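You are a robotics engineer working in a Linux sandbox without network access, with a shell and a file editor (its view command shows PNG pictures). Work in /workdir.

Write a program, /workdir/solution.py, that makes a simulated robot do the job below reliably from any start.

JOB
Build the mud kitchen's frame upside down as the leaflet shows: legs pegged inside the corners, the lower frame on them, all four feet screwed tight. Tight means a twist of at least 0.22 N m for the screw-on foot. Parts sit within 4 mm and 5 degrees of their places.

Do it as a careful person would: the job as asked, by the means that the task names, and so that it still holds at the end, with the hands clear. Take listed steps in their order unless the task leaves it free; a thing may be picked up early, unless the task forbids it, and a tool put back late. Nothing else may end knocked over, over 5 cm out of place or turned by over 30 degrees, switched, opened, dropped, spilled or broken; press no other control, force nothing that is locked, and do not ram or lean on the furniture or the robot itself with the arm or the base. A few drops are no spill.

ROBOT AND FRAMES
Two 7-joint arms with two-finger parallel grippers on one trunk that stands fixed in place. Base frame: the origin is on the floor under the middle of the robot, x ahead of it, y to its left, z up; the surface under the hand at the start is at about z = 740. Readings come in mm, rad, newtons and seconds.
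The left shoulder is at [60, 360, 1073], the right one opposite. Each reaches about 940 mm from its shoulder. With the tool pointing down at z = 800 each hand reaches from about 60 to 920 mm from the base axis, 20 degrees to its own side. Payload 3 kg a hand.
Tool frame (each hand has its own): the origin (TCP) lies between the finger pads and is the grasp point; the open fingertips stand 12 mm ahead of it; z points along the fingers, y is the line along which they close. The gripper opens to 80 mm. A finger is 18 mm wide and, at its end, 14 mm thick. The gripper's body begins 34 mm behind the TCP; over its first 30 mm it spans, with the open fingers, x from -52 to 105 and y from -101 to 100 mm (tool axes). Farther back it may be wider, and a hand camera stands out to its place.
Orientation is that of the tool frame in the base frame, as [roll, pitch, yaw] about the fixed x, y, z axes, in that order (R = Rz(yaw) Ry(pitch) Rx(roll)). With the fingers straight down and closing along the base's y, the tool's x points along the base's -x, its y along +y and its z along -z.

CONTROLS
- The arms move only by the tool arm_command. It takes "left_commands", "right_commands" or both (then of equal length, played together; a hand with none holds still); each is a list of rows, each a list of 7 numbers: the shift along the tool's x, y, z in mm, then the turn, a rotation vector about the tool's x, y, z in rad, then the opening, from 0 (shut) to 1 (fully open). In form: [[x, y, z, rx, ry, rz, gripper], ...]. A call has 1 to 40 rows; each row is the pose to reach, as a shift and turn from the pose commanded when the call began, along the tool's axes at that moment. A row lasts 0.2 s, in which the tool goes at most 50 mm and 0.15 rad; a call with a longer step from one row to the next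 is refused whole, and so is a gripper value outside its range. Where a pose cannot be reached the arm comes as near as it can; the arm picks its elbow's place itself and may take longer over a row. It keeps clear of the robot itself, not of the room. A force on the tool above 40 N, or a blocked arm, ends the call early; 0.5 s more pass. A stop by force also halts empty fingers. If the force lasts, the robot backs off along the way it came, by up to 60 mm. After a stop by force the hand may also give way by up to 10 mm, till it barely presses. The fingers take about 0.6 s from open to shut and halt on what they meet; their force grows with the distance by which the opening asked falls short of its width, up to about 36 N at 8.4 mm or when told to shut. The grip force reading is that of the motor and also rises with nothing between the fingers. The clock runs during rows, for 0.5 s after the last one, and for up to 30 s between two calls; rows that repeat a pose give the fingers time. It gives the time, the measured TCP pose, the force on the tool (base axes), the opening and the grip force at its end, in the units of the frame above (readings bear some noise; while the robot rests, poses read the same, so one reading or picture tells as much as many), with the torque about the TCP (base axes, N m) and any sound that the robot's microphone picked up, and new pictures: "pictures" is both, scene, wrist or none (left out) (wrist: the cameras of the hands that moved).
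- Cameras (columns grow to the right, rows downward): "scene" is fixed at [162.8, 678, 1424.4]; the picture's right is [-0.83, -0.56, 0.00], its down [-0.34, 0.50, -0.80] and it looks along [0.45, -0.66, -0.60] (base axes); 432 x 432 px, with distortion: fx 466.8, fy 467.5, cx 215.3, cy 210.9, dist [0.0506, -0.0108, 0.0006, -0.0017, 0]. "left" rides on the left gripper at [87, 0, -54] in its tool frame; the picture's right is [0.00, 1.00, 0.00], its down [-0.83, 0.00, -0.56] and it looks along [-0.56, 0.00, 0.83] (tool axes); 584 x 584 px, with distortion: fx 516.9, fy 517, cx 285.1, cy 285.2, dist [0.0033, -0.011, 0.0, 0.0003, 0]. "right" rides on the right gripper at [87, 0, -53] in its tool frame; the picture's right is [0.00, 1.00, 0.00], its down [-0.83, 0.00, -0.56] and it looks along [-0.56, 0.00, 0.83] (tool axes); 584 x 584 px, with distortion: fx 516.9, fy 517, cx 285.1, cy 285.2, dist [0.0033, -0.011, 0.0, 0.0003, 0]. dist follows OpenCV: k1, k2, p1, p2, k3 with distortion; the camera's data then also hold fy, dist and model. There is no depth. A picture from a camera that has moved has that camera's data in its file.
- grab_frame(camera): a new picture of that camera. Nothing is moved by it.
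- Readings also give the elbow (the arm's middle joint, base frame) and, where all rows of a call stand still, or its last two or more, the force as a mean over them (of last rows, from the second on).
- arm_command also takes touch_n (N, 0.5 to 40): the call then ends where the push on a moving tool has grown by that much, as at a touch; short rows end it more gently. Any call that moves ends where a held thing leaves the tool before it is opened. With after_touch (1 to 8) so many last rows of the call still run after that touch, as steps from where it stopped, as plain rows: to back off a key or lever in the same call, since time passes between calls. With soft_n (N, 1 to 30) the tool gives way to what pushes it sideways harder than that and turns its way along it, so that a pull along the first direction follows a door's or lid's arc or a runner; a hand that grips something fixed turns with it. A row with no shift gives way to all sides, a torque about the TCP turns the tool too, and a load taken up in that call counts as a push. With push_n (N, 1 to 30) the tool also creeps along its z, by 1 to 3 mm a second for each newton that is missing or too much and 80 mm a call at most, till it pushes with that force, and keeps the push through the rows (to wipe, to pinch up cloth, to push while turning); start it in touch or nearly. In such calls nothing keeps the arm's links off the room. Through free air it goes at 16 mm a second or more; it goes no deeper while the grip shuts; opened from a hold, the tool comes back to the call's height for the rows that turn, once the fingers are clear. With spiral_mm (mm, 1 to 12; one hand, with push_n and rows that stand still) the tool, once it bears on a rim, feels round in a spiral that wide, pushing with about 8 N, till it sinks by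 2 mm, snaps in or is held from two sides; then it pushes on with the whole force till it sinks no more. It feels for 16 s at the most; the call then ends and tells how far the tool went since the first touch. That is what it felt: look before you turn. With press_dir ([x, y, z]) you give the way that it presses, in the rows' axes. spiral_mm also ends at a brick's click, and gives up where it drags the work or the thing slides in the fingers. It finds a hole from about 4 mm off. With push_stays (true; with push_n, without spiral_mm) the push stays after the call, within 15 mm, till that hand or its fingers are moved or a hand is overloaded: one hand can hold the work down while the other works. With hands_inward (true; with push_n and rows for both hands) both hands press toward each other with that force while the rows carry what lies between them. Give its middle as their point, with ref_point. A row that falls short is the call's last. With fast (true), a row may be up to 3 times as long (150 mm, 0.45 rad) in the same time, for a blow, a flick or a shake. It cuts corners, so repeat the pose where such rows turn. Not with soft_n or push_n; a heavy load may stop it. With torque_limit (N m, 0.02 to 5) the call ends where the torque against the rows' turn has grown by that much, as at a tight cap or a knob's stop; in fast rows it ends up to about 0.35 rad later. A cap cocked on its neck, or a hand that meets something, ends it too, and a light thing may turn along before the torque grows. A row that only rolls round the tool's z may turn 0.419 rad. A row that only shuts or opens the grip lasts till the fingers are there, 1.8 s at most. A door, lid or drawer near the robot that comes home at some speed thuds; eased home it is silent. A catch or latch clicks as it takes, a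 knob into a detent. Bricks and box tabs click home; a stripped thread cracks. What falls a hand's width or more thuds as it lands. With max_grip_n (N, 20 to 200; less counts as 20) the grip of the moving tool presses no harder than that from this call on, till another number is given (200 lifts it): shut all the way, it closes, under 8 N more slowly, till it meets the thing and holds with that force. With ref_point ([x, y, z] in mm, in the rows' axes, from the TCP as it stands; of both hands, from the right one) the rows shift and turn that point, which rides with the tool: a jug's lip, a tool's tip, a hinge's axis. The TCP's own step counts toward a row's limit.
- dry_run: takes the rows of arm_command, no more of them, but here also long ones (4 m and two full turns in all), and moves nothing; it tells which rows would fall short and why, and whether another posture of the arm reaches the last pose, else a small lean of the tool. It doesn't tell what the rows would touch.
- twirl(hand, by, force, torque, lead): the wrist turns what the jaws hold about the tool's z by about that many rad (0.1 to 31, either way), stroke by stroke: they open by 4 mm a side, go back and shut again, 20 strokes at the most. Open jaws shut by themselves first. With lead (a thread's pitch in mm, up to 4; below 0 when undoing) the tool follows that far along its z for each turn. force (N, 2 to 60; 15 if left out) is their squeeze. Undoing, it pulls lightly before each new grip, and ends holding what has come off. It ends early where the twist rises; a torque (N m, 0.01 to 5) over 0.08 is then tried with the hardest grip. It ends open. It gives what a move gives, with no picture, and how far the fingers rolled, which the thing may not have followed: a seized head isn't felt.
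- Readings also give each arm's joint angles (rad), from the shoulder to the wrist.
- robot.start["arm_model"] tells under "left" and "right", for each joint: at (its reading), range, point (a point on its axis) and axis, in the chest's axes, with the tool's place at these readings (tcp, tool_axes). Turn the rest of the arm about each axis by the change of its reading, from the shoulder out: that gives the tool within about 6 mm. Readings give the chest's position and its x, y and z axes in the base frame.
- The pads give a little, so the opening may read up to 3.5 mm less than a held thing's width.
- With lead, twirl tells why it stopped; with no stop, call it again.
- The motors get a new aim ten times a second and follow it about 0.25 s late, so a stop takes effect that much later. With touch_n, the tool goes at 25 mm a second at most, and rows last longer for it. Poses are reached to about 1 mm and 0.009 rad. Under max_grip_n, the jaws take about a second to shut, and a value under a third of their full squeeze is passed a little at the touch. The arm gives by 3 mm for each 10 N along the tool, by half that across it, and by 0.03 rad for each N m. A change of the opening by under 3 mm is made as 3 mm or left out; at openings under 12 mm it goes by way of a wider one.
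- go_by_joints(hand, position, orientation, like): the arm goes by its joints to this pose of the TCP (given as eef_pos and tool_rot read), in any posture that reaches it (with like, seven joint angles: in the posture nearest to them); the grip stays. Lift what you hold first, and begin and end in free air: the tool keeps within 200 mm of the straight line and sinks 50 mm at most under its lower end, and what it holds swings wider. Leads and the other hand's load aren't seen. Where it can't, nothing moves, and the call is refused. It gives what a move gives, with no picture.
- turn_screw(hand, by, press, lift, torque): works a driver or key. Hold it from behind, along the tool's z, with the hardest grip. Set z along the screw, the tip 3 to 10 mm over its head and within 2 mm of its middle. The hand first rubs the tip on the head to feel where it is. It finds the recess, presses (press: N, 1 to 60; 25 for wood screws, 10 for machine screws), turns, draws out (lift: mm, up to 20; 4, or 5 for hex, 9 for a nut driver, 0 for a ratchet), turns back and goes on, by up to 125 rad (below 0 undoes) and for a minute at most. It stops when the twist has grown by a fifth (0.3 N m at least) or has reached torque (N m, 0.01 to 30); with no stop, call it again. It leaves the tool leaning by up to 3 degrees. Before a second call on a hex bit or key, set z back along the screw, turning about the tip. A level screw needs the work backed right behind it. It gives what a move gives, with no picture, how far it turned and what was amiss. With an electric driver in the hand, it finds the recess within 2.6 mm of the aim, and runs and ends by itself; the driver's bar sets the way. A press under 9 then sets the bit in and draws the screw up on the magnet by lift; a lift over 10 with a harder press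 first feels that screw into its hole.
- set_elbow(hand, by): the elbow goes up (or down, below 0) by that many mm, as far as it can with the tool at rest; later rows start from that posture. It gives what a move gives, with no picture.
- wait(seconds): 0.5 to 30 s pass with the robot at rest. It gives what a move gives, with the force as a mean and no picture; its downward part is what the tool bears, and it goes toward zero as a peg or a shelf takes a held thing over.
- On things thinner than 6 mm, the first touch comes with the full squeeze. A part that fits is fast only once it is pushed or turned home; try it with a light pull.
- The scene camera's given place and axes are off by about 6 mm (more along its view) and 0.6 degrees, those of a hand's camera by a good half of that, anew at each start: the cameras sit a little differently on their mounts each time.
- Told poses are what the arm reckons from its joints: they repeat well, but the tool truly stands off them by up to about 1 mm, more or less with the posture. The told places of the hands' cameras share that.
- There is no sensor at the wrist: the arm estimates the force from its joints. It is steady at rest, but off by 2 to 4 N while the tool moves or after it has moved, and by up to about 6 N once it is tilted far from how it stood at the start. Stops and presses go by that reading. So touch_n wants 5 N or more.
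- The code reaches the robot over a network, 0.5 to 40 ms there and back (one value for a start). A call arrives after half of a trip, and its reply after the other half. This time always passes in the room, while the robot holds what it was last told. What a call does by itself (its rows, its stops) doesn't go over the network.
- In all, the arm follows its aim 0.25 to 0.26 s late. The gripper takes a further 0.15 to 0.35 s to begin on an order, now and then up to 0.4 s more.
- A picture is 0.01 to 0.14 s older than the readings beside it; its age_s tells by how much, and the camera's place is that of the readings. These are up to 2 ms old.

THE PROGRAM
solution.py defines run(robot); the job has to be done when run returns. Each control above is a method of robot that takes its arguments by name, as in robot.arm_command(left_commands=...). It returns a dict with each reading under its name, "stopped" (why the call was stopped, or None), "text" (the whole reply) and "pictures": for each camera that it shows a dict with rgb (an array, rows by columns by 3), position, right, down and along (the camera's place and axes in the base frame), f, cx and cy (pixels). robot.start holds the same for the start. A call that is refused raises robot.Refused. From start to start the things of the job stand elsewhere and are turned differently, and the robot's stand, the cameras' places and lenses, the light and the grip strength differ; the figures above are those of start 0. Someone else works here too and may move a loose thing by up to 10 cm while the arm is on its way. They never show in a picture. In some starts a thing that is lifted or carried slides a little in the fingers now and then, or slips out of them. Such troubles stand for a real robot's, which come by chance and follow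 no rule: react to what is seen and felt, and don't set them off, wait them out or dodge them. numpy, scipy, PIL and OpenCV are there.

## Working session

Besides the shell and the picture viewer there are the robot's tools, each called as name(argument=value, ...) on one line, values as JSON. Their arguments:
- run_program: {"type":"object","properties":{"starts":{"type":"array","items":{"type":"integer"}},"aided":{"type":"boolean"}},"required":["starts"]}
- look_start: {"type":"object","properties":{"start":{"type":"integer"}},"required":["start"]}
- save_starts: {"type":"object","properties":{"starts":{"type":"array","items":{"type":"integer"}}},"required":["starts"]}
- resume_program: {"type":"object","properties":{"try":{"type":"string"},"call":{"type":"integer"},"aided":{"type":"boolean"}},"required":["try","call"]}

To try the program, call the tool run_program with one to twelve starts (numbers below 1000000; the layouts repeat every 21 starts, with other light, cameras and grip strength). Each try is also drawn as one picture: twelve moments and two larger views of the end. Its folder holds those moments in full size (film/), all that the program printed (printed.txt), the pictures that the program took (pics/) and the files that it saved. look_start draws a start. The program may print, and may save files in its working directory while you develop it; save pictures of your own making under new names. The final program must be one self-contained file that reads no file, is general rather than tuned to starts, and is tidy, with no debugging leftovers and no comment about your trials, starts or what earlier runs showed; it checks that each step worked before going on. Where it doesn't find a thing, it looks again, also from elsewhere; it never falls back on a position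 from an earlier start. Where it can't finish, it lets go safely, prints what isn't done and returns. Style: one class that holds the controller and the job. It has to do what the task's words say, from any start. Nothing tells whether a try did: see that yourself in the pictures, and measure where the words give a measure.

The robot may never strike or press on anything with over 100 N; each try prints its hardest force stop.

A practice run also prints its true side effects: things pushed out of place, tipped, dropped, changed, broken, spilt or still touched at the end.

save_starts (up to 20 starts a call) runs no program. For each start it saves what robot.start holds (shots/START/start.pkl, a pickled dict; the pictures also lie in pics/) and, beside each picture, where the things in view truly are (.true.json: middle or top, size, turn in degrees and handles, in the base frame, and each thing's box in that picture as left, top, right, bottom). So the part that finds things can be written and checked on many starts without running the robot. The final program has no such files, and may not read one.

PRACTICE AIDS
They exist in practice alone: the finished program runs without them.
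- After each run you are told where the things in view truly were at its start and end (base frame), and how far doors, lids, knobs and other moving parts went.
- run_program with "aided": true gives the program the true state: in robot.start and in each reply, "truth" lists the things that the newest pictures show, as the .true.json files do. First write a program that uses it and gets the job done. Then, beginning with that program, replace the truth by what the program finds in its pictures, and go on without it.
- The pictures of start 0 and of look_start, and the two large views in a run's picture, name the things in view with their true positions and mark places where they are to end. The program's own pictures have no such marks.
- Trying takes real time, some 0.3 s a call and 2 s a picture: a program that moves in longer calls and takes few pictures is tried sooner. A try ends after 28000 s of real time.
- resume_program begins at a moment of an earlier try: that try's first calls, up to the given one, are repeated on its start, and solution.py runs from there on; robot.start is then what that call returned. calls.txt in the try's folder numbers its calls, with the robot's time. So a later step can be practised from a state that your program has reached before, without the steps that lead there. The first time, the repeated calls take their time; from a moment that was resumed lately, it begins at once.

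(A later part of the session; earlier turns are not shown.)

```bash
cd /workdir; cat src/20_vision.py src/30_find.py
```

```text
    # ---------------------------------------------------------------- pictures and edge fitting

    def make_view(self, hand, picture):
        rgb = np.ascontiguousarray(picture['rgb'][:, :, :3])
        axes = np.array([picture['right'], picture['down'], picture['along']], float).T
        left, _, right = np.linalg.svd(axes)
        lens = np.array([picture['f'], picture.get('fy', picture['f']), picture['cx'], picture['cy']], float)
        return Record(hand=hand, rgb=rgb, image=cv2.GaussianBlur(rgb, (0, 0), 0.6),
                      told_p=np.array(picture['position'], float), told_R=left @ right, lens=lens,
                      dist=np.array(picture.get('dist', np.zeros(5)), float), offset=np.zeros(6),
                      hands={h: (*self.tool(h), self.width(h)) for h in HANDS}, labels=None)

    def camera(self, view):
        """The camera's pose, corrected by what is known of its mount."""
        fix = self.mount[view.hand] + view.offset
        return view.told_p + view.told_R @ fix[:3], view.told_R @ turn(fix[3:])

    def project(self, view, points):
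        """Pixels and depths of points."""
        p, R = self.camera(view)
        local = (points - p) @ R
        depth = local[..., 2]
        xy = np.clip(local[..., :2] / np.maximum(depth, 1.0)[..., None], -2, 2)
        x, y = xy[..., 0], xy[..., 1]
        k1, k2, p1, p2, _ = view.dist
        r2 = np.minimum(x * x + y * y, 1.0)
        gain = 1 + k1 * r2 + k2 * r2 * r2
        bent = np.stack([x * gain + 2 * p1 * x * y + p2 * (r2 + 2 * x * x),
                         y * gain + p1 * (r2 + 2 * y * y) + 2 * p2 * x * y], -1)
        return bent * view.lens[:2] + view.lens[2:], depth

    def in_picture(self, view, pixels, depth, border=3):
        rows, columns = view.rgb.shape[:2]
        return (depth > 25) & np.all((pixels > border) & (pixels < np.array([columns, rows]) - 1 - border), -1)

    @staticmethod
    def behind(solids, p, R, points, eye, margin):
        """Which points the solids at this pose, grown by margin, hide from the eye."""
        points, eye = (points - p) @ R, (eye - p) @ R
        hidden = np.zeros(len(points), bool)
        for solid in solids:
            start = points @ solid.normals.T - solid.offsets - margin
            rate = eye @ solid.normals.T - solid.offsets - margin - start
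            cross = -start / np.where(np.abs(rate) < 1e-9, 1e-9, rate)
            enter = np.where(rate <= -1e-9, cross, 0).max(1).clip(0)
            hidden |= enter < np.where(rate > -1e-9, cross, 1).min(1).clip(max=1)
        return hidden

    def hidden(self, view, points, part=None, others=None):
        """Which points are hidden by the hands, by other parts or by their own part."""
        eye = self.camera(view)[0]
        hidden = np.zeros(len(points), bool)
        if not len(points):
            return hidden
        for hand, (p, R, width) in view.hands.items():
            solids = hand_solids(round(width - 3))
            hidden |= self.behind(solids[:4] if hand == view.hand else solids, p, R, points, eye, 2.0)
        for other in self.parts if others is None else others:
            model = SHAPES[other.kind]
            if other is not part and self.behind([model.bounds], other.p, other.R, points, eye, 0.7).any():
                hidden |= self.behind(model.solids, other.p, other.R, points, eye, 0.7)
        if part is not None:
            hidden |= self.behind(SHAPES[part.kind].solids, part.p, part.R, points, eye, -0.15)
        return hidden

    def visible_edges(self, view, part, others=None):
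        """Points on the part's edges that the view shows, with the edges' directions."""
        model = SHAPES[part.kind]
        eye = (self.camera(view)[0] - part.p) @ part.R
        points, tangents, first, second = model.samples.transpose(1, 0, 2)
        sight = unit(eye - points)
        faces = np.array([(sight * first).sum(1), (sight * second).sum(1)])
        facing = faces.max(0) > 0.05
        if part.kind == 'foot':
            facing &= faces.min(0) < 0
        points, tangents = [points[facing]], [tangents[facing]]
        for solid in model.solids:
            if solid.smooth:
                low, high = (half.mean(0) for half in np.split(solid.corners, 2))
                axis, radius = solid.normals[-1], solid.offsets[0] - low @ solid.normals[0] + 0.03
                towards = eye - low - axis * ((eye - low) @ axis)
                lean = min(0.9, radius / np.linalg.norm(towards))
                line = low + (high - low) * np.linspace(0.1, 0.9, int(np.linalg.norm(high - low) / 2.5))[:, None]
                for side in (1, -1):
                    spoke = unit(towards) * lean + side * np.sqrt(1 - lean ** 2) * np.cross(axis, unit(towards))
                    points.append(line + radius * spoke)
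                    tangents.append(np.tile(axis, (len(line), 1)))
        points, tangents = np.vstack(points), np.vstack(tangents)
        world = points @ part.R.T + part.p
        shown = self.in_picture(view, *self.project(view, world), border=6)
        shown[shown] = ~self.hidden(view, world[shown], part, others)
        return points[shown], tangents[shown]

    def match_edges(self, view, part, reach, others=None):
        """Looks across each modelled edge, up to reach pixels, for the edge in the picture."""
        points, tangents = self.visible_edges(view, part, others)
        world = points @ part.R.T + part.p
        pixels, depth = self.project(view, world)
        zoom = np.clip(300 / np.median(depth), 1, 3) if len(points) else 1
        reach *= zoom
        along = unit(self.project(view, world + tangents @ part.R.T * 0.5)[0] - pixels)
        across = along[:, ::-1] * (1, -1)
        steps = np.arange(-np.ceil(reach) - 1.5, np.ceil(reach) + 1.6, 0.5)
        match = Record(view=view, part=part, points=points, tangents=tangents, across=across, zoom=zoom,
                       target=pixels, weight=np.zeros(0))
        if not len(points):
            return match
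        profile = 0
        for shift in (-1, 0, 1):
            where = (pixels + shift * along)[:, None] + across[:, None] * steps[:, None]
            profile += cv2.remap(view.image, where.astype(np.float32), None, cv2.INTER_LINEAR,
                                 borderMode=cv2.BORDER_REPLICATE) / 3.0
        change = profile[:, 2:] - profile[:, :-2]
        level = profile[:, 1:-1].mean(2, keepdims=True)
        tint = change - change.mean(2, keepdims=True)
        slope = np.sqrt((change ** 2).mean(2) + 4 * (tint ** 2).mean(2)) * np.sqrt(128 / (level[..., 0] + 20))
        middle = slope[:, 1:-1]
        peak = (middle >= slope[:, :-2]) & (middle > slope[:, 2:])
        best = (peak * np.sqrt(middle) * np.exp(-0.5 * (steps[2:-2] / reach) ** 2 / 0.6)).argmax(1)
        row = np.arange(len(points))
        before, top, after = slope[row, best], slope[row, best + 1], slope[row, best + 2]
        offset = steps[best + 2] + 0.25 * ((before - after) / np.minimum(before - 2 * top + after, -1e-3)).clip(-2, 2)
        match.target = pixels + across * offset[:, None]
        match.weight = peak[row, best] * np.clip((top - 3) / 12, 0, 1) / zoom
        return match

    def edge_errors(self, match):
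        world = match.points @ match.part.R.T + match.part.p
        return world, ((self.project(match.view, world)[0] - match.target) * match.across).sum(1)

    def fit(self, parts, views, spreads, reaches=(6, 3, 2), others=None, cameras=False):
        """Moves the parts until their edges lie on those in the views, and rates each part's fit.

        A spread tells how far its part may stray from where it is now: three shifts and three turns
        in base axes, or their covariance. With cameras, the cameras' mounts are fitted too.
        """
        blocks = [np.diag(np.square(s)) if np.ndim(s) == 1 else s for s in spreads]
        if cameras:
            blocks += [np.diag(np.square([3, 3, 3, 0.005, 0.005, 0.005]))] * 2
            blocks += [np.diag(np.square([0.4, 0.4, 0.4, 0.0004, 0.0004, 0.0004]))] * len(views)
        size = 6 * len(blocks)
        prior = np.zeros((size, size))
        for i, block in enumerate(blocks):
            prior[6 * i:6 * i + 6, 6 * i:6 * i + 6] = np.linalg.inv(block)
        state = np.zeros((len(blocks), 6))
        if cameras:
            state[len(parts):] = [self.mount[h] for h in HANDS] + [v.offset for v in views]
        for reach in reaches:
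            matches = [(i, k, self.match_edges(view, part, reach, others))
                       for i, part in enumerate(parts) for k, view in enumerate(views)]
            for scale in (0.6, 0.4, 0.3, 0.25):
                normal, gradient = prior.copy(), prior @ state.ravel()
                for i, k, match in matches:
                    if len(match.points) < 4:
                        continue
                    world, error = self.edge_errors(match)
                    eye, R = self.camera(match.view)
                    local = (world - eye) @ R
                    pull = match.across * match.view.lens[:2] / local[:, 2:]
                    pull = np.c_[pull, -(pull * local[:, :2]).sum(1) / local[:, 2]]
                    jacobian = np.c_[pull @ R.T, np.cross(world - match.part.p, pull @ R.T)]
                    used = [i]
                    if cameras:
                        by_camera = -np.c_[pull, np.cross(local, pull)]
                        jacobian = np.c_[jacobian, by_camera, by_camera]
                        used += [len(parts) + HANDS.index(match.view.hand), len(parts) + 2 + k]
                    weight = match.weight / (1 + (error / (scale * reach * match.zoom)) ** 2) ** 2
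                    index = (6 * np.array(used)[:, None] + np.arange(6)).ravel()
                    normal[np.ix_(index, index)] += jacobian.T @ (jacobian * weight[:, None])
                    gradient[index] += jacobian.T @ (weight * error)
                step = -np.linalg.solve(normal, gradient).reshape(-1, 6)
                state += step
                for part, move in zip(parts, step):
                    part.p, part.R = part.p + move[:3], turn(move[3:]) @ part.R
                if cameras:
                    self.mount = dict(zip(HANDS, state[len(parts):].copy()))
                    for view, offset in zip(views, state[len(parts) + 2:].copy()):
                        view.offset = offset
        for i, part in enumerate(parts):
            own = [match for j, _, match in matches if j == i]
            good = np.concatenate([(np.abs(self.edge_errors(m)[1]) < 1.2 * m.zoom) & (m.weight * m.zoom > 0.1)
                                   for m in own])
            lengthwise = np.concatenate([np.abs(m.tangents[:, 0]) > 0.99 for m in own])
            split = 'rail' in part.kind and min(lengthwise.sum(), (~lengthwise).sum()) >= 4
            groups = [good[lengthwise], good[~lengthwise]] if split else [good]
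            part.support, part.quality = int(good.sum()), min(group.sum() / max(len(group), 1) for group in groups)

    # ---------------------------------------------------------------- finding things by colour

    @staticmethod
    def tints(image):
        """Green over red, green over blue and brightness, all as logarithms."""
        red, green, blue = np.moveaxis(np.log(image.astype(np.float32) + 6), -1, 0)
        return np.stack([green - red, green - blue, green], -1)

    def learn_table_colour(self, views):
        for hand in HANDS:
            tints = np.vstack([self.tints(v.image[::6, ::6]).reshape(-1, 3) for v in views if v.hand == hand])
            self.table_tint[hand] = np.median(tints[(tints[:, 0] > 0.08) & (tints[:, 1] > 0.02)], 0)

    def labels(self, view):
        """Each pixel's colour class. The fingers are left out."""
        if view.labels is None:
            over_red, over_blue, light = np.moveaxis(self.tints(view.image) - self.table_tint[view.hand], -1, 0)
            warm = (over_blue - over_red > 0.16) | (view.image[..., 0] > 251)
            view.labels = np.select([(over_red > -0.13) & (over_blue > -0.12), over_red < -0.8, warm, light < -0.45],
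                                    [GREEN, RED, WOOD, BLACK], PALE).astype(np.uint8)
            p, R, width = view.hands[view.hand]
            view.labels[self.outline(view, hand_solids(width)[:4], p, R, 14)] = UNKNOWN
        return view.labels

    def outline(self, view, solids, p, R, grow):
        """The pixels that the solids cover, grown by some."""
        mask = np.zeros(view.image.shape[:2], np.uint8)
        for solid in solids:
            pixels, depth = self.project(view, solid.corners @ R.T + p)
            if depth.min() > 10:
                hull = cv2.convexHull(pixels.round().astype(np.int32))
                cv2.fillConvexPoly(mask, hull, 1)
                cv2.polylines(mask, [hull], True, 1, 2 * grow + 1)
        return mask > 0

    def unexplained(self, view, parts):
        """The colour classes without what these parts account for."""
        labels = self.labels(view).copy()
        for part in parts:
            for solid, colour in LOOKS[part.kind]:
                covered = self.outline(view, [solid], part.p, part.R, 2)
                labels[covered & ((labels == colour) | (part.kind == 'frame') & (labels == BLACK))] = UNKNOWN
        return labels

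    def labels_at(self, view, labels, points):
        pixels, depth = self.project(view, points)
        shown = self.in_picture(view, pixels, depth, 0)
        column, row = np.moveaxis((pixels * shown[..., None]).round().astype(int), -1, 0)
        return labels[row, column] * shown

    def evidence(self, views, labels, points, colour):
        """How surely something of this colour fills each point: no view may see the table through it."""
        seen = np.array([self.labels_at(view, own, points) for view, own in zip(views, labels)])
        votes = (seen > GREEN if colour is None else seen == colour).sum(0)
        if colour != GREEN:
            votes -= 2 * (seen == GREEN).sum(0)
        return (votes.clip(0) / ((seen != UNKNOWN).sum(0) + 0.3)).astype(np.float32)

    @staticmethod
    def grid(xs, ys, z, cell=CELL):
        x, y = np.meshgrid(np.arange(xs[0], xs[1] + 0.1, cell), np.arange(ys[0], ys[1] + 0.1, cell))
        return np.stack([x, y, np.full(x.shape, z)], -1)

    def candidates(self, kind, rest, views, known, area, count):
        """The likeliest poses of a part that rests on the table turned by rest, best first."""
        corners = SHAPES[kind].corners @ rest.T
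        origin = Z * (TABLE - corners[:, 2].min())
        half = int(np.linalg.norm(corners[:, :2], axis=1).max() / CELL) + 6
        area = np.array(area) + np.array([-half, half]) * CELL
        labels = [self.unexplained(view, known) for view in views]
        layers = []
        for level in np.arange(TABLE + 10, origin[2] + corners[:, 2].max() - 5, 45):
            local = (self.grid(*[(-half * CELL, half * CELL)] * 2, level) - origin) @ rest
            for solid, colour in LOOKS[kind]:
                depth = depth_in([solid], local)
                inside, ring = depth > 1.5, (depth < -4) & (depth > -14)
                if inside.any():
                    layers.append((self.evidence(views, labels, self.grid(*area, level), colour),
                                   (inside / inside.sum() - ring / ring.sum()).astype(np.float32)))
        yaws = np.linspace(0, 2 * np.pi, max(24, 2 * half), endpoint=False)
        best, best_yaw = np.zeros((2,) + layers[0][0].shape)
        for yaw in yaws:
            spin = cv2.getRotationMatrix2D((half, half), -yaw / DEG, 1)
            score = np.mean([cv2.filter2D(filled, -1, cv2.warpAffine(kernel, spin, kernel.shape))
                             for filled, kernel in layers], 0)
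            best_yaw[score > best] = yaw
            best = np.maximum(best, score)
        places = self.grid(*area, origin[2])
        best[depth_in([self.table_top], places) < -25] = 0
        peaks = np.argwhere((best == ndimage.maximum_filter(best, 9)) & (best > 0.2))
        peaks = sorted(map(tuple, peaks), key=lambda at: -best[at])[:count]
        return [Record(kind=kind, p=places[at], R=turn(Z * best_yaw[at]) @ rest, score=best[at]) for at in peaks]

    def agreement(self, part, views, known):
        """The share of the part's visible face that has its colour, and how many points that rests on."""
        marks = []
        for solid, colour in LOOKS[part.kind]:
            middle = solid.corners.mean(0)
            points = (middle + (solid.corners - middle) * np.linspace(0, 0.7, 6)[:, None, None]).reshape(-1, 3)
            points = points @ part.R.T + part.p
            for view in views:
                seen = self.labels_at(view, self.labels(view), points)
                shown = (seen != UNKNOWN) & ~self.hidden(view, points, others=[k for k in known if k is not part])
                marks.append((seen[shown] == colour) | (seen[shown] == PALE) & (colour == WOOD))
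        marks = np.concatenate(marks)
        return marks.sum() / max(len(marks), 1), len(marks)

    def find(self, kind, views, known, area, wanted, rests=(np.eye(3),)):
        """Up to so many parts of this kind that the views show in the area, besides the known ones."""
        tried = [part for rest in rests for part in self.candidates(kind, rest, views, known, area, wanted + 4)]
        tried += [self.end_for_end(part) for part in tried if abs(part.R[2, 2]) < 0.5]
        borne_out = [part for part in tried if self.clearance(part, known) > -12 and self.confirm(part, views, known)]
        found = []
        for part in sorted(borne_out, key=lambda part: -part.quality):
            if len(found) < wanted and self.clearance(part, found) > -4:
                found.append(part)
        return found

    @staticmethod
    def end_for_end(part):
        """The part turned half round about the vertical through its body's middle."""
        middle = part.p + part.R @ LOOKS[part.kind][0][0].corners.mean(0)
        half_turn = turn(Z * np.pi)
        return Record(kind=part.kind, p=middle + half_turn @ (part.p - middle), R=half_turn @ part.R)

    def confirm(self, part, views, known):
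        """Fits a part that rests on the table to the views, and tells whether they bear it out."""
        others = [other for other in known if other is not part]
        tries = []
        for yaw in (0, 30, -30) if part.kind == 'leg' and part.R[2, 2] > 0.9 else (0,):
            tries.append(Record(kind=part.kind, p=part.p, R=turn(Z * yaw * DEG) @ part.R))
            round_foot = part.kind == 'foot' and abs(part.R[2, 2]) > 0.9
            self.fit(tries[-1:], views, [ON_TABLE[:5] + [1e-5 if round_foot else 0.1]], (8, 5, 3, 2), others)
            if tries[-1].quality > 0.75:
                break
        best = max(tries, key=lambda tried: tried.quality)
        if (best.quality < 0.45 or best.support < 20 or self.clearance(best, others) < -4
                or self.agreement(best, views, others)[0] < 0.6):
            return False
        vars(part).update(vars(best))
        return True

    def clearance(self, part, others):
        if not others:
            return np.inf
        return gaps(blocks_at(SHAPES[part.kind].blocks, part.p[None], part.R[None]), self.obstacles(parts=others))[0]

    def learn_table_top(self, views):
        places = self.grid(*WORKSPACE, TABLE, 6.0)
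        green = self.evidence(views, [self.labels(view) for view in views], places, GREEN) > 0.55
        regions, _ = ndimage.label(ndimage.binary_opening(green, iterations=3))
        sizes = np.bincount(regions.ravel())
        sizes[0] = 0
        outline = cv2.convexHull(places[sizes[regions] > 0.1 * sizes.max()][:, :2].astype(np.float32))[:, 0]
        self.table_top = prism(outline, 0, 2 * TABLE)
        self.table_area = list(zip(outline.min(0), outline.max(0)))

    def first_sight(self, views):
        """Finds the parts by colour and learns from them how the cameras sit."""
        self.learn_table_colour(views)
        self.learn_table_top(views)
        for kind, count in COUNT.items():
            for part in self.candidates(kind, np.eye(3), views, self.parts, self.table_area, count + 3):
                if part.score > 0.5 and self.clearance(part, self.parts) > -8 and len(self.of_kind(kind)) < count:
                    self.parts.append(part)
        self.fit(self.parts, views, [ON_TABLE] * len(self.parts), (14, 10, 7, 5, 3, 2), cameras=True)
        for leaflet in self.candidates('leaflet', np.eye(3), views, [], self.table_area, 1):
            leaflet.R = turn(Z * wrap(heading(leaflet.R[:, 0]), np.pi))
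            self.fit([leaflet], views, [ON_TABLE], (16, 12, 8, 5, 3))
            self.parts.append(leaflet)

    def take_stock(self, views):
        """Brings all poses up to date, and searches the table for what isn't where it was."""
        first = not self.parts
        if first:
            self.first_sight(views)
        seated = [seat.part for seat in self.seats if seat.part]
        for kind, count in COUNT.items():
            known = [part for part in self.parts if kind != 'frame' or part not in seated]
            for part in self.of_kind(kind):
                if part not in seated and not self.confirm(part, views, known):
                    self.parts.remove(part)
            if kind == 'frame':
                if not self.of_kind(kind):
                    self.parts += self.find(kind, views, [], self.table_area, 1)
                self.adopt_frame(views)
        for kind, count in COUNT.items():
            if len(self.of_kind(kind)) < count:
                self.parts += self.find(kind, views, self.parts, self.table_area, count - len(self.of_kind(kind)), RESTS[kind])
        if first:
            parts = self.loose() + [self.frame]
            self.fit(parts, views, [ON_TABLE] * len(parts), (3, 2), cameras=True)
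        for leg in self.loose('leg'):
            if self.hole_evidence(leg, views) < 0:
                leg.R = leg.R @ turn(Z * np.pi / 2)

    def adopt_frame(self, views):
        """Takes the frame as found, the same way round as before, and checks what should sit in it."""
        if not self.of_kind('frame'):
            raise Setback('the frame is not to be seen')
        before, self.frame = self.frame, self.of_kind('frame')[0]
        if before is not None and self.frame.R[:, 0] @ before.R[:, 0] < 0:
            self.frame.R = self.frame.R @ turn(Z * np.pi)
        self.settle()
        for seat in self.seats:
            if seat.part and self.agreement(seat.part, views, self.parts)[0] < 0.4:
                self.parts.remove(seat.part)
                seat.part, seat.done = None, False

    def settle(self):
        """Lets the fitted parts follow the frame."""
        for seat in self.seats:
            if seat.part:
                seat.part.p, seat.part.R = pose_in(self.frame, seat.p, seat.R)

    def hole_evidence(self, leg, views):
        """Above zero if the leg's cross hole shows where its pose has it, below if on the other two faces."""
        evidence = 0.0
        for view, normal in itertools.product(views, (X, -X, Y, -Y)):
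            spots = [(0, 0), (-1.5, 0), (1.5, 0), (0, -1.5), (0, 1.5), (0, -16), (0, -12), (0, 12), (0, 16)]
            points = np.array([15 * normal + across * np.cross(Z, normal) + (LEG_HOLE + up) * Z for across, up in spots])
            points = pose_in(leg, points, leg.R)[0]
            pixels, depth = self.project(view, points)
            facing = unit(self.camera(view)[0] - points[0]) @ leg.R @ normal
            if facing > 0.2 and self.in_picture(view, pixels, depth).all() and not self.hidden(view, points, leg).any():
                column, row = pixels.round().astype(int).T
                light = view.image[row, column].mean(1)
                darkness = 1 - light[:5].min() / np.median(light[5:])
                evidence += facing * np.clip(darkness - 0.2, -0.2, 0.2) * (1 if normal[0] else -1)
        return evidence

    def stud_tip(self, view, expected):
        """Finds a stud's flat end near where it is expected: an even disc that differs from all around it."""
        places = expected + self.grid((-10, 10), (-10, 10), 0, 0.25).reshape(-1, 3)
        spokes = turn(Z * np.arange(16)[:, None] * np.pi / 8) @ X
        points = places[:, None] + np.concatenate([spokes * radius for radius in (1.2, 2.6, 3.5)])
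        colours = cv2.remap(view.image, self.project(view, points)[0].astype(np.float32), None, cv2.INTER_LINEAR)
        contrast = np.linalg.norm(colours - colours[:, :32].mean(1, keepdims=True), axis=2)
        score = np.quantile(contrast[:, 32:], 0.25, axis=1) / (contrast[:, :32].mean(1) + 3)
        return places[score.argmax()] if score.max() > 2.3 else expected

    def of_kind(self, kind, parts=None):
        return [part for part in (self.parts if parts is None else parts) if part.kind == kind]
```

```bash
cd /workdir; cat src/40_plan.py src/50_handle.py
```

```text
    # ---------------------------------------------------------------- choosing grasps and places

    def loose(self, kind=None):
        seated = [seat.part for seat in self.seats]
        return [part for part in self.parts if part.kind not in ('frame', 'leaflet') and part not in seated
                and kind in (None, part.kind)]

    def open_seats(self, kind):
        return [seat for seat in self.seats if seat.kind == kind and seat.part is None]

    def ease(self, hand, places, turns, opening, fixed, backs=(0, 45, 100)):
        """How comfortably the arm holds each pose and backs away from it: up to 30, below zero if it can't."""
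        ease = np.full(len(places), 30.0)
        for back in backs[:2]:
            ease = np.minimum(ease, self.posture(hand, places - back * turns[:, :, 2], turns).slack)
        for back in backs:
            left = np.flatnonzero(ease > 0)
            if len(left):
                blocks = self.arm_blocks(hand, places[left] - back * turns[left, :, 2], turns[left], opening)
                room = np.minimum(gaps(blocks, fixed, 20), self.headroom(blocks[:, 4:]) - 5)
                ease[left] = np.minimum(ease[left], 2 * room - 3)
        return ease

    def off_table(self, places, turns):
        """How far the tool must rise from each pose for its fingers to clear the table."""
        return (2.5 - self.headroom(blocks_at(hand_blocks(40)[:2], places, turns))).clip(0)

    def grasps(self, part, fixed, fitting, hands=HANDS):
        """The ways to take the part among the fixed blocks, best first. Each holds the tool's pose in the part's frame."""
        table, ways = GRASPS[part.kind], []
        index = np.flatnonzero(table.fits & (part.R[2, 2] > 0.98) if fitting else (part.R @ table.R)[:, 2, 2] < -0.6)
        if not len(index):
            return ways
        places, turns = pose_in(part, table.p[index], table.R[index])
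        rise = self.off_table(places, turns)
        places[:, 2] += rise
        for hand in hands:
            ease = np.where(rise < 9, self.ease(hand, places, turns, table.opening, fixed), -1)
            twist = self.posture(hand, places, turns).twist
            merit = ease - table.cost[index] - np.abs(twist) - 12 * np.arccos(-turns[:, 2, 2].clip(-1, 1)) * (not fitting)
            ways += [Record(hand=hand, p=(places[i] - part.p) @ part.R, R=table.R[index[i]], ease=ease[i], index=index[i],
                            twist=twist[i], merit=merit[i] - 12 * self.failures.count((part, hand, index[i])))
                     for i in np.flatnonzero(ease > 0)]
        return sorted(ways, key=lambda way: -way.merit)

    def seat_ease(self, hand, seat, frame, grasps):
        """How comfortably the hand brings a part to its seat in a frame that stands so, for each of the grasps."""
        table = GRASPS[seat.kind]
        alike = (seat.R @ seat.alike)[:, None]
        places, turns = pose_in(frame, seat.p + (alike @ table.p[grasps, :, None])[..., 0], alike @ table.R[grasps])
        places, turns = places.reshape(-1, 3), turns.reshape(-1, 3, 3)
        fixed = self.obstacles(parts=self.of_kind('leaflet'))
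        ease = self.ease(hand, places, turns, table.opening, fixed, (0, 70))
        if seat.kind == 'peg':
            places = places - (PEG_SHAFT + 16) * frame.R @ seat.R[:, 0]
            ease = np.minimum(ease, self.ease(hand, places, turns, table.opening, fixed, (0, 70)) + 10)
        return ease.reshape(len(alike), -1).max(0)

    def frame_way(self, goal):
        """Frame poses along its way to the goal, lifted over the flat parts."""
        lift = FRAME_LIFT * Z
        places, turns = self.line((self.frame.p + lift, self.frame.R), (goal.p + lift, goal.R), 20.0)
        return np.vstack([self.frame.p + lift, places]), np.concatenate([self.frame.R[None], turns])

    def frame_sweep(self, goal):
        """The blocks that the frame fills on its way to the goal and there."""
        outer = blocks_of([SHAPES['frame'].bounds])
        there = blocks_at(outer, goal.p, goal.R)
        return there if goal is self.frame else np.concatenate([there, blocks_at(outer, *self.frame_way(goal))[:, 0]])

    def in_the_way(self, goal):
        """The loose parts that keep the frame from going to the goal."""
        if goal is self.frame:
            return []
        sweep = self.frame_sweep(goal)
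        return [part for part in self.loose() if gaps(self.obstacles(parts=[part])[None], sweep[:1])[0] < 12
                or part.kind == 'leg' and gaps(self.obstacles(parts=[part])[None], sweep)[0] < 18]

    def later_obstacles(self, part, frame):
        """What will stand about when the part's turn comes, with the frame standing so."""
        kinds = ORDER[ORDER.index(part.kind) + 1:] + ('leaflet',)
        others = [other for other in self.loose() + self.of_kind('leaflet') if other.kind in kinds]
        blocks = BUILT[:1] if part.kind == 'leg' else BUILT
        return np.concatenate([self.obstacles([part], others), blocks_at(blocks, frame.p, frame.R)])

    def pairings(self, kind, frame, later=False):
        """Shares out the loose parts of a kind among its open seats, as things stand now or will stand later.

        Each pair names the hands that reach the seat, and the best way to take the part for it, if there is one.
        """
        parts, seats = self.loose(kind), self.open_seats(kind)
        fitting = np.flatnonzero(GRASPS[kind].fits)
        serves = {(seat, hand): self.seat_ease(hand, seat, frame, fitting) for seat in seats for hand in HANDS}
        costs, pairs = np.zeros((len(parts), len(seats))), {}
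        for i, part in enumerate(parts):
            ways = self.grasps(part, self.later_obstacles(part, frame) if later else self.obstacles([part]), True)
            for j, seat in enumerate(seats):
                merits = {way: way.merit + serves[seat, way.hand][way.index] for way in ways
                          if min(way.ease, serves[seat, way.hand][way.index]) > 4 * later}
                way = max(merits, key=merits.get, default=None)
                distance = np.linalg.norm(pose_in(frame, seat.p, seat.R)[0] - part.p)
                costs[i, j] = (distance / 100) ** 2 - merits.get(way, -200)
                pairs[i, j] = Record(part=part, seat=seat, way=way,
                                     hands=[hand for hand in HANDS if serves[seat, hand][0] > 8])
        return [pairs[at] for at in zip(*linear_sum_assignment(costs))]

    def outlook(self):
        """The pairings of all loose parts, each as it will be when its turn comes."""
        return [pair for kind in ORDER for pair in self.pairings(kind, self.work_pose, later=True)]

    def work_poses(self):
        """The frame poses in which a hand reaches every seat, those with least to be moved first."""
        frame = self.frame
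        yaw = heading(frame.R[:, 0])
        goals = [frame] + [Record(kind='frame', p=np.array([x, y, TABLE]), R=turn(Z * (yaw + wrap(to - yaw, np.pi))))
                           for x in range(520, 721, 20) for y in range(-160, 161, 20) for to in np.arange(70, 111, 10) * DEG]
        rigid = self.obstacles(self.loose())
        stuck, costs = {part for part in self.loose() if not self.grasps(part, rigid, False)}, {}
        for goal in goals:
            footprint = pose_in(goal, SHAPES['frame'].bounds.corners, goal.R)[0]
            inside = depth_in([self.table_top], footprint).min()
            if (goal is frame or inside > -35) and stuck.isdisjoint(blocking := self.in_the_way(goal)):
                costs[goal] = ((goal is not frame) * (1 + np.linalg.norm(goal.p[:2] - (600, 0)) / 100 + (inside < 10))
                               + len(blocking) + 0.4 * len(self.of_kind('leg', blocking)))
        for goal in sorted(costs, key=costs.get):
            if (all(any(self.seat_ease(hand, seat, goal, [0])[0] > 15 for hand in HANDS) for seat in self.seats)
                    and (goal is frame or self.frame_grasp(goal, self.loose()))):
                yield goal

    def choose_work_pose(self):
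        """Settles where to build, by thinking some clearly different poses through."""
        costs = {}
        for goal in self.work_poses():
            if all(other is self.frame or np.abs(goal.p - other.p).max() > 25 or goal.R[0] @ other.R[0] < 0.98
                   for other in costs):
                costs[goal] = self.rehearse(goal)
                if len(costs) >= 4 and min(costs.values()) < 20 or len(costs) >= 25:
                    break
        if not costs:
            raise Setback('there is no room to build')
        self.work_pose = min(costs, key=costs.get)

    def rehearse(self, goal):
        """How many moves it takes to get ready for building at the goal; 20 and more if that can't be done."""
        poses = {part: (part.p, part.R) for part in self.parts}
        self.work_pose, moves = goal, 0
        while moves < 15 and (plan := self.next_clearing()):
            plan.part.p, plan.part.R = plan.spot.p, plan.spot.R
            moves += 2 if plan.part is self.frame else 1
            if plan.part is self.frame:
                self.work_pose = self.frame
        moves += sum(5 if self.grasps(pair.part, self.later_obstacles(pair.part, goal), False) else 20
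                     for pair in self.outlook() if not pair.way)
        moves += 100 * (self.work_pose is not self.frame)
        for part, pose in poses.items():
            part.p, part.R = pose
        return moves

    def next_clearing(self):
        """What to move next so that the frame stands at its work pose and all parts can be taken; None if nothing."""
        blocking, pairs = self.in_the_way(self.work_pose), self.outlook()
        awkward = sorted((pair for pair in pairs if pair.part in blocking or not pair.way),
                         key=lambda pair: pair.part not in blocking)
        hindrances = (self.hindering_legs(pair.part) for pair in awkward)
        plans = itertools.chain(
            (self.parking(pair.part, pair.hands) for pair in awkward),
            (self.parking(pair.part, pair.hands, room) for legs, room in hindrances for pair in pairs if pair.part in legs),
            (self.parking(part, hands=None) for part in blocking))
        plan = next(filter(None, plans), None)
        if plan or blocking or self.work_pose is self.frame:
            return plan
        way = self.frame_grasp(self.work_pose)
        return way and Record(part=self.frame, way=way, spot=self.work_pose)

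    def frame_grasp(self, goal, without=()):
        """A way to hold the frame's crossbar with which it can be carried to the goal, or None."""
        fixed = self.obstacles([self.frame, *without])
        places, turns = self.frame_way(goal)
        if gaps(blocks_at(BUILT[:1], places, turns), fixed).min() > 5:
            for way in self.grasps(self.frame, fixed, False):
                if self.ease(way.hand, places + turns @ way.p, turns @ way.R, 50, fixed, (-FRAME_LIFT, 0)).min() > 0:
                    return way
        return None

    def free_places(self, part, reserved):
        """Poses, right way up, clear of all else, of the frame's way and of the reserved blocks; nearest first."""
        model = SHAPES[part.kind]
        spots = self.grid((360, 840), (-720, 720), TABLE - model.corners[:, 2].min(), 30).reshape(-1, 3)
        turns = turn(Z * np.arange(-180, 180, 30)[:, None] * DEG) @ turn(Z * heading(part.R[:, 0]))
        places, turns = np.repeat(spots, len(turns), 0), np.tile(turns, (len(spots), 1, 1))
        kept = depth_in([self.table_top], places[:, None] + model.bounds.corners @ turns.transpose(0, 2, 1)).min(1) > 20
        places, turns = places[kept], turns[kept]
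        blocks = blocks_at(blocks_of([model.bounds]), places, turns)
        sweep = self.frame_sweep(self.work_pose)
        fixed = np.concatenate([self.obstacles([part, self.frame]), sweep if part.kind == 'leg' else sweep[:1],
                                self.frame_sweep(self.frame), reserved])
        room = gaps(blocks, fixed, 50)
        cost = np.linalg.norm(places - part.p, axis=1) + 40 * np.linalg.norm(turn_of(turns @ part.R.T), axis=1) - 4 * room
        for pair in self.outlook() if part.kind == 'leg' else ():
            if pair.part.kind != 'leg' and not pair.way:
                cost += 6 * (220 - np.linalg.norm(places - pair.part.p, axis=1)).clip(0)
        order = np.argsort(cost)
        order = order[room[order] > 16]
        return places[order], turns[order]

    def parking(self, part, hands, reserved=NOTHING):
        """A way to hold the part and a place to put it, from which one of the hands can fit it later; or None."""
        fixed, opening = self.obstacles([part]), GRASPS[part.kind].opening
        ways = self.grasps(part, fixed, False)
        if not ways:
            return None
        places, turns = self.free_places(part, reserved)
        later, suits, plans = self.later_obstacles(part, self.work_pose), {}, {}
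        for hand in HANDS:
            for way in [way for way in ways if way.hand == hand][:20]:
                tool_places, tool_turns = places + turns @ way.p, turns @ way.R
                posture = self.posture(hand, tool_places, tool_turns)
                near = np.flatnonzero((posture.slack > 20) & (np.abs(posture.twist - way.twist) < 2.5)
                                      & (tool_turns[:, 2, 2] < -0.6))
                near = near[self.off_table(tool_places[near], tool_turns[near]) < 2][:600] if len(near) else near
                for i in near[self.ease(hand, tool_places[near], tool_turns[near], opening, fixed) > 15][:150]:
                    spot = Record(kind=part.kind, p=places[i], R=turns[i])
                    if i not in suits:
                        suits[i] = hands is None or any(way.ease > 15 for way in self.grasps(spot, later, True, hands))
                    if suits[i]:
                        plans[hand] = np.linalg.norm(spot.p - part.p) - 10 * way.merit, Record(part=part, way=way, spot=spot)
                        break
                if hand in plans:
                    break
        return min(plans.values(), key=lambda plan: plan[0])[1] if plans else None

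    def hindering_legs(self, part):
        """The fewest loose legs that must go before the part can be taken, and the blocks that the arm needs then."""
        legs = [leg for leg in self.loose('leg') if leg is not part]
        choices = []
        for way in self.grasps(part, self.obstacles([part] + legs), False)[:60]:
            p, R = pose_in(part, way.p, way.R)
            blocks = self.arm_blocks(way.hand, p - np.outer((0, 45, 100), R[:, 2]), np.array([R] * 3), 50)
            choices.append(([leg for leg in legs if gaps(blocks, self.obstacles(parts=[leg])).min() < 4],
                            np.concatenate(blocks)))
        return min(choices, key=lambda choice: len(choice[0]), default=([], NOTHING))

    # ---------------------------------------------------------------- looking, taking and putting down

    @staticmethod
    def survey_pose(hand, x, y, yaw):
        side = 1 if hand == 'left' else -1
        return np.array([x, side * y, 1200.0]), aim(side * yaw * DEG)

    def go_home(self, hand):
        p, R = self.survey_pose(hand, *SURVEY[-1])
        return np.linalg.norm(self.tool(hand)[0] - p) < 30 or self.travel(hand, p, R)

    def go(self, hand, p, R):
        """Travels to the pose, with the other hand out of the way."""
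        self.go_home(self.other(hand))
        arrived = self.travel(hand, p, R)
        if self.held[hand]:
            self.check_grip(hand)
        if not arrived:
            raise Setback(f"the {hand} hand didn't get through")

    def survey(self):
        """Looks the whole table over with both hands, and from other places too if something isn't found."""
        self.unseen, views = UNSEEN, []
        for hand in sorted(HANDS, key=lambda hand: -abs(self.tool(hand)[0][1])) * 2:
            self.go_home(hand)
        for aside in (0, 60, -60):
            for hand in HANDS:
                self.opening[hand] = 80
                for x, y, yaw in SURVEY:
                    if self.travel(hand, *self.survey_pose(hand, x + aside, y - abs(aside), yaw + aside / 2)):
                        views.append(self.look(hand))
                self.go_home(hand)
            self.take_stock(views)
            if all(len(self.of_kind(kind)) == count for kind, count in COUNT.items()):
                break
        self.unseen = NOTHING
        if len(self.open_seats('leg')) < COUNT['leg']:
            self.work_pose = self.frame
        else:
            self.choose_work_pose()

    def look_at(self, hand, target, distance, tilts, yaws=np.arange(24) * 15 * DEG):
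        """A view with the target in its middle, from the handiest of the given tool turns."""
        turns = np.array([aim(yaw, tilt * DEG) for tilt in tilts for yaw in yaws])
        places = target - turns @ (CAMERA_PLACE + distance * CAMERA_AXIS)
        posture = self.posture(hand, places, turns)
        cost = np.abs(posture.twist - self.posture(hand, *self.tool(hand)).twist) + np.arange(len(turns)) // len(yaws)
        self.go_home(self.other(hand))
        usable = np.flatnonzero((posture.slack > 8) & (self.room(hand, places, turns) > 12))
        for i in usable[np.argsort(cost[usable])][:4]:
            self.travel(hand, places[i], turns[i])
            p, R = self.tool(hand)
            if np.linalg.norm((target - p) @ R - CAMERA_PLACE - distance * CAMERA_AXIS) < 60:
                return self.look(hand)
        raise Setback(f"the {hand} hand didn't get a view")

    def hover(self, hand, p, R):
        """A view of a grasp, from over it."""
        self.go(hand, self.within_reach(hand, p + R @ (25, 0, -110), R), R)
        return self.look(hand)

    def recheck(self, part, view):
        """Measures a resting part anew, and makes sure that its neighbours are where they were."""
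        before = part.p
        if not self.confirm(part, [view], self.parts) or np.linalg.norm(part.p - before) > 10:
            raise Setback(f"the {part.kind} isn't where it was")
        for other in self.loose():
            share, count = self.agreement(other, [view], self.parts)
            if count > 30 and share < 0.25:
                raise Setback(f"a {other.kind} isn't where it was")

    def hold(self, hand, part):
        p, R = self.tool(hand)
        part.in_hand = (part.p - p) @ R, R.T @ part.R
        self.held[hand] = part

    def tool_for(self, hand, p, R):
        """The tool's pose that puts what it holds at this pose."""
        offset, turned = self.held[hand].in_hand
        facing = R @ turned.T
        return p - facing @ offset, facing

    def carry(self, hand, poses, step, **options):
        """Takes what the hand holds through the poses. Returns why it stopped early, if it did."""
        stops = [self.tool(hand)] + [self.tool_for(hand, *pose) for pose in poses]
        pieces = [self.line(start, end, step) for start, end in zip(stops, stops[1:])]
        stopped = self.follow(hand, *(np.concatenate(x) for x in zip(*pieces)), **options)
        self.check_grip(hand)
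        return stopped

    def bring(self, hand, p, R):
        """Carries what the hand holds through free air to the pose, and returns the view from there."""
        self.go(hand, *self.tool_for(hand, p, R))
        return self.check_load(hand)

    def gripping(self, hand):
        return self.held[hand] is not None and self.width(hand) > GRASPS[self.held[hand].kind].width / 3

    def check_grip(self, hand):
        kind = self.held[hand].kind
        if abs(self.width(hand) - GRASPS[kind].width) > 4:
            raise Setback(f"the {kind} isn't between the fingers as it should be")

    def check_load(self, hand):
        """Measures how the part sits in the fingers, and returns the view."""
        self.check_grip(hand)
        part, view, axes = self.held[hand], self.look(hand), np.kron(np.eye(2), self.tool(hand)[1])
        firm, slid = (Record(kind=part.kind, p=part.p, R=part.R) for _ in range(2))
        for tried, spread in (firm, IN_HAND[part.kind]), (slid, SLID):
            self.fit([tried], [view], [axes @ np.diag(np.square(spread)) @ axes.T], (8, 5, 3, 2),
                     [self.frame] * (part.kind == 'peg'))
        far = np.linalg.norm(slid.p - firm.p) > 3.5 or np.linalg.norm(turn_of(firm.R.T @ slid.R)) > 4 * DEG
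        best = slid if slid.quality > firm.quality + 0.1 and (far or firm.quality < 0.55) else firm
        if best.quality < 0.4:
            raise Setback(f'the {part.kind} sits badly in the fingers')
        vars(part).update(vars(best))
        self.hold(hand, part)
        return view

    def pick(self, part, way):
        hand, table = way.hand, GRASPS[part.kind]
        self.attempt = part, hand, way.index
        self.opening[hand] = table.opening
        self.recheck(part, self.hover(hand, *pose_in(part, way.p, way.R)))
        p, R = pose_in(part, way.p, way.R)
        self.go(hand, p - 40 * R[:, 2], R)
        self.move(hand, p - 20 * R[:, 2], R, step=20)
        if self.move(hand, p, R, step=10, touch_n=12):
            raise Setback(f'the fingers met something on the way to the {part.kind}')
        self.set_jaws(hand, 0, max_grip_n=200)
        self.hold(hand, part)
        part.origin = Record(p=part.p, R=part.R)
        self.check_grip(hand)
        self.shift(hand, FRAME_LIFT * Z, step=15)
        self.check_load(hand)

    def let_go(self, hand, back=55):
        """Opens the fingers and draws them away along their own axis."""
        self.set_jaws(hand, GRASPS[self.held[hand].kind].opening)
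        self.held[hand] = None
        self.shift(hand, -back * self.tool(hand)[1][:, 2], step=25)

    def put_down(self, hand, spot):
        """Lowers the held part from just over the spot till it rests there, and checks that it does."""
        part = self.held[hand]
        self.move(hand, *self.tool_for(hand, spot.p - Z, spot.R), step=4, touch_n=10)
        grasp = self.tool(hand)
        self.let_go(hand)
        part.p, part.R = spot.p, spot.R
        self.recheck(part, self.hover(hand, *grasp))

    def free_hands(self):
        """Puts what the hands still hold back where it was taken, and raises them clear of the work."""
        for hand, part in self.held.items():
            if self.gripping(hand):
                if part.kind == 'peg' and self.clearance(part, [self.frame]) < 3:
                    self.shift(hand, -(PEG_SHAFT + 5) * unit(part.R[:, 0] * (1, 1, 0)), step=8)
                self.shift(hand, 35 * Z, step=8)
            if self.gripping(hand):
                if self.travel(hand, *self.tool_for(hand, part.origin.p + 30 * Z, part.origin.R)):
                    self.put_down(hand, part.origin)
                elif self.gripping(hand):
                    self.shift(hand, (TABLE - self.tool(hand)[0][2]) * Z, step=5, touch_n=8)
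                    self.let_go(hand)
            if self.held[hand]:
                self.parts.remove(part)
                self.held[hand] = None
            p, R = self.tool(hand)
            if p[2] < TABLE + 260:
                self.set_jaws(hand, min(self.width(hand) + 12, 80))
                self.shift(hand, -40 * R[:, 2], step=20)
                twist = np.clip(self.posture(hand, p, R).twist, *(self.twist_range(hand) + (0.5, -0.5)))
                self.travel(hand, *self.upright(hand, np.r_[p[:2], TABLE + 300], twist))

    def relocate(self, plan):
        """Takes a part or the frame to the planned spot."""
        part, hand, spot = plan.part, plan.way.hand, plan.spot
        frame_way = list(zip(*self.frame_way(spot)))[1:]
        self.pick(part, plan.way)
        if part is self.frame:
            self.carry(hand, frame_way, 42)
            self.check_load(hand)
        else:
            self.bring(hand, spot.p + 30 * Z, spot.R)
        self.put_down(hand, spot)
        if part is self.frame:
            self.work_pose = self.frame
```

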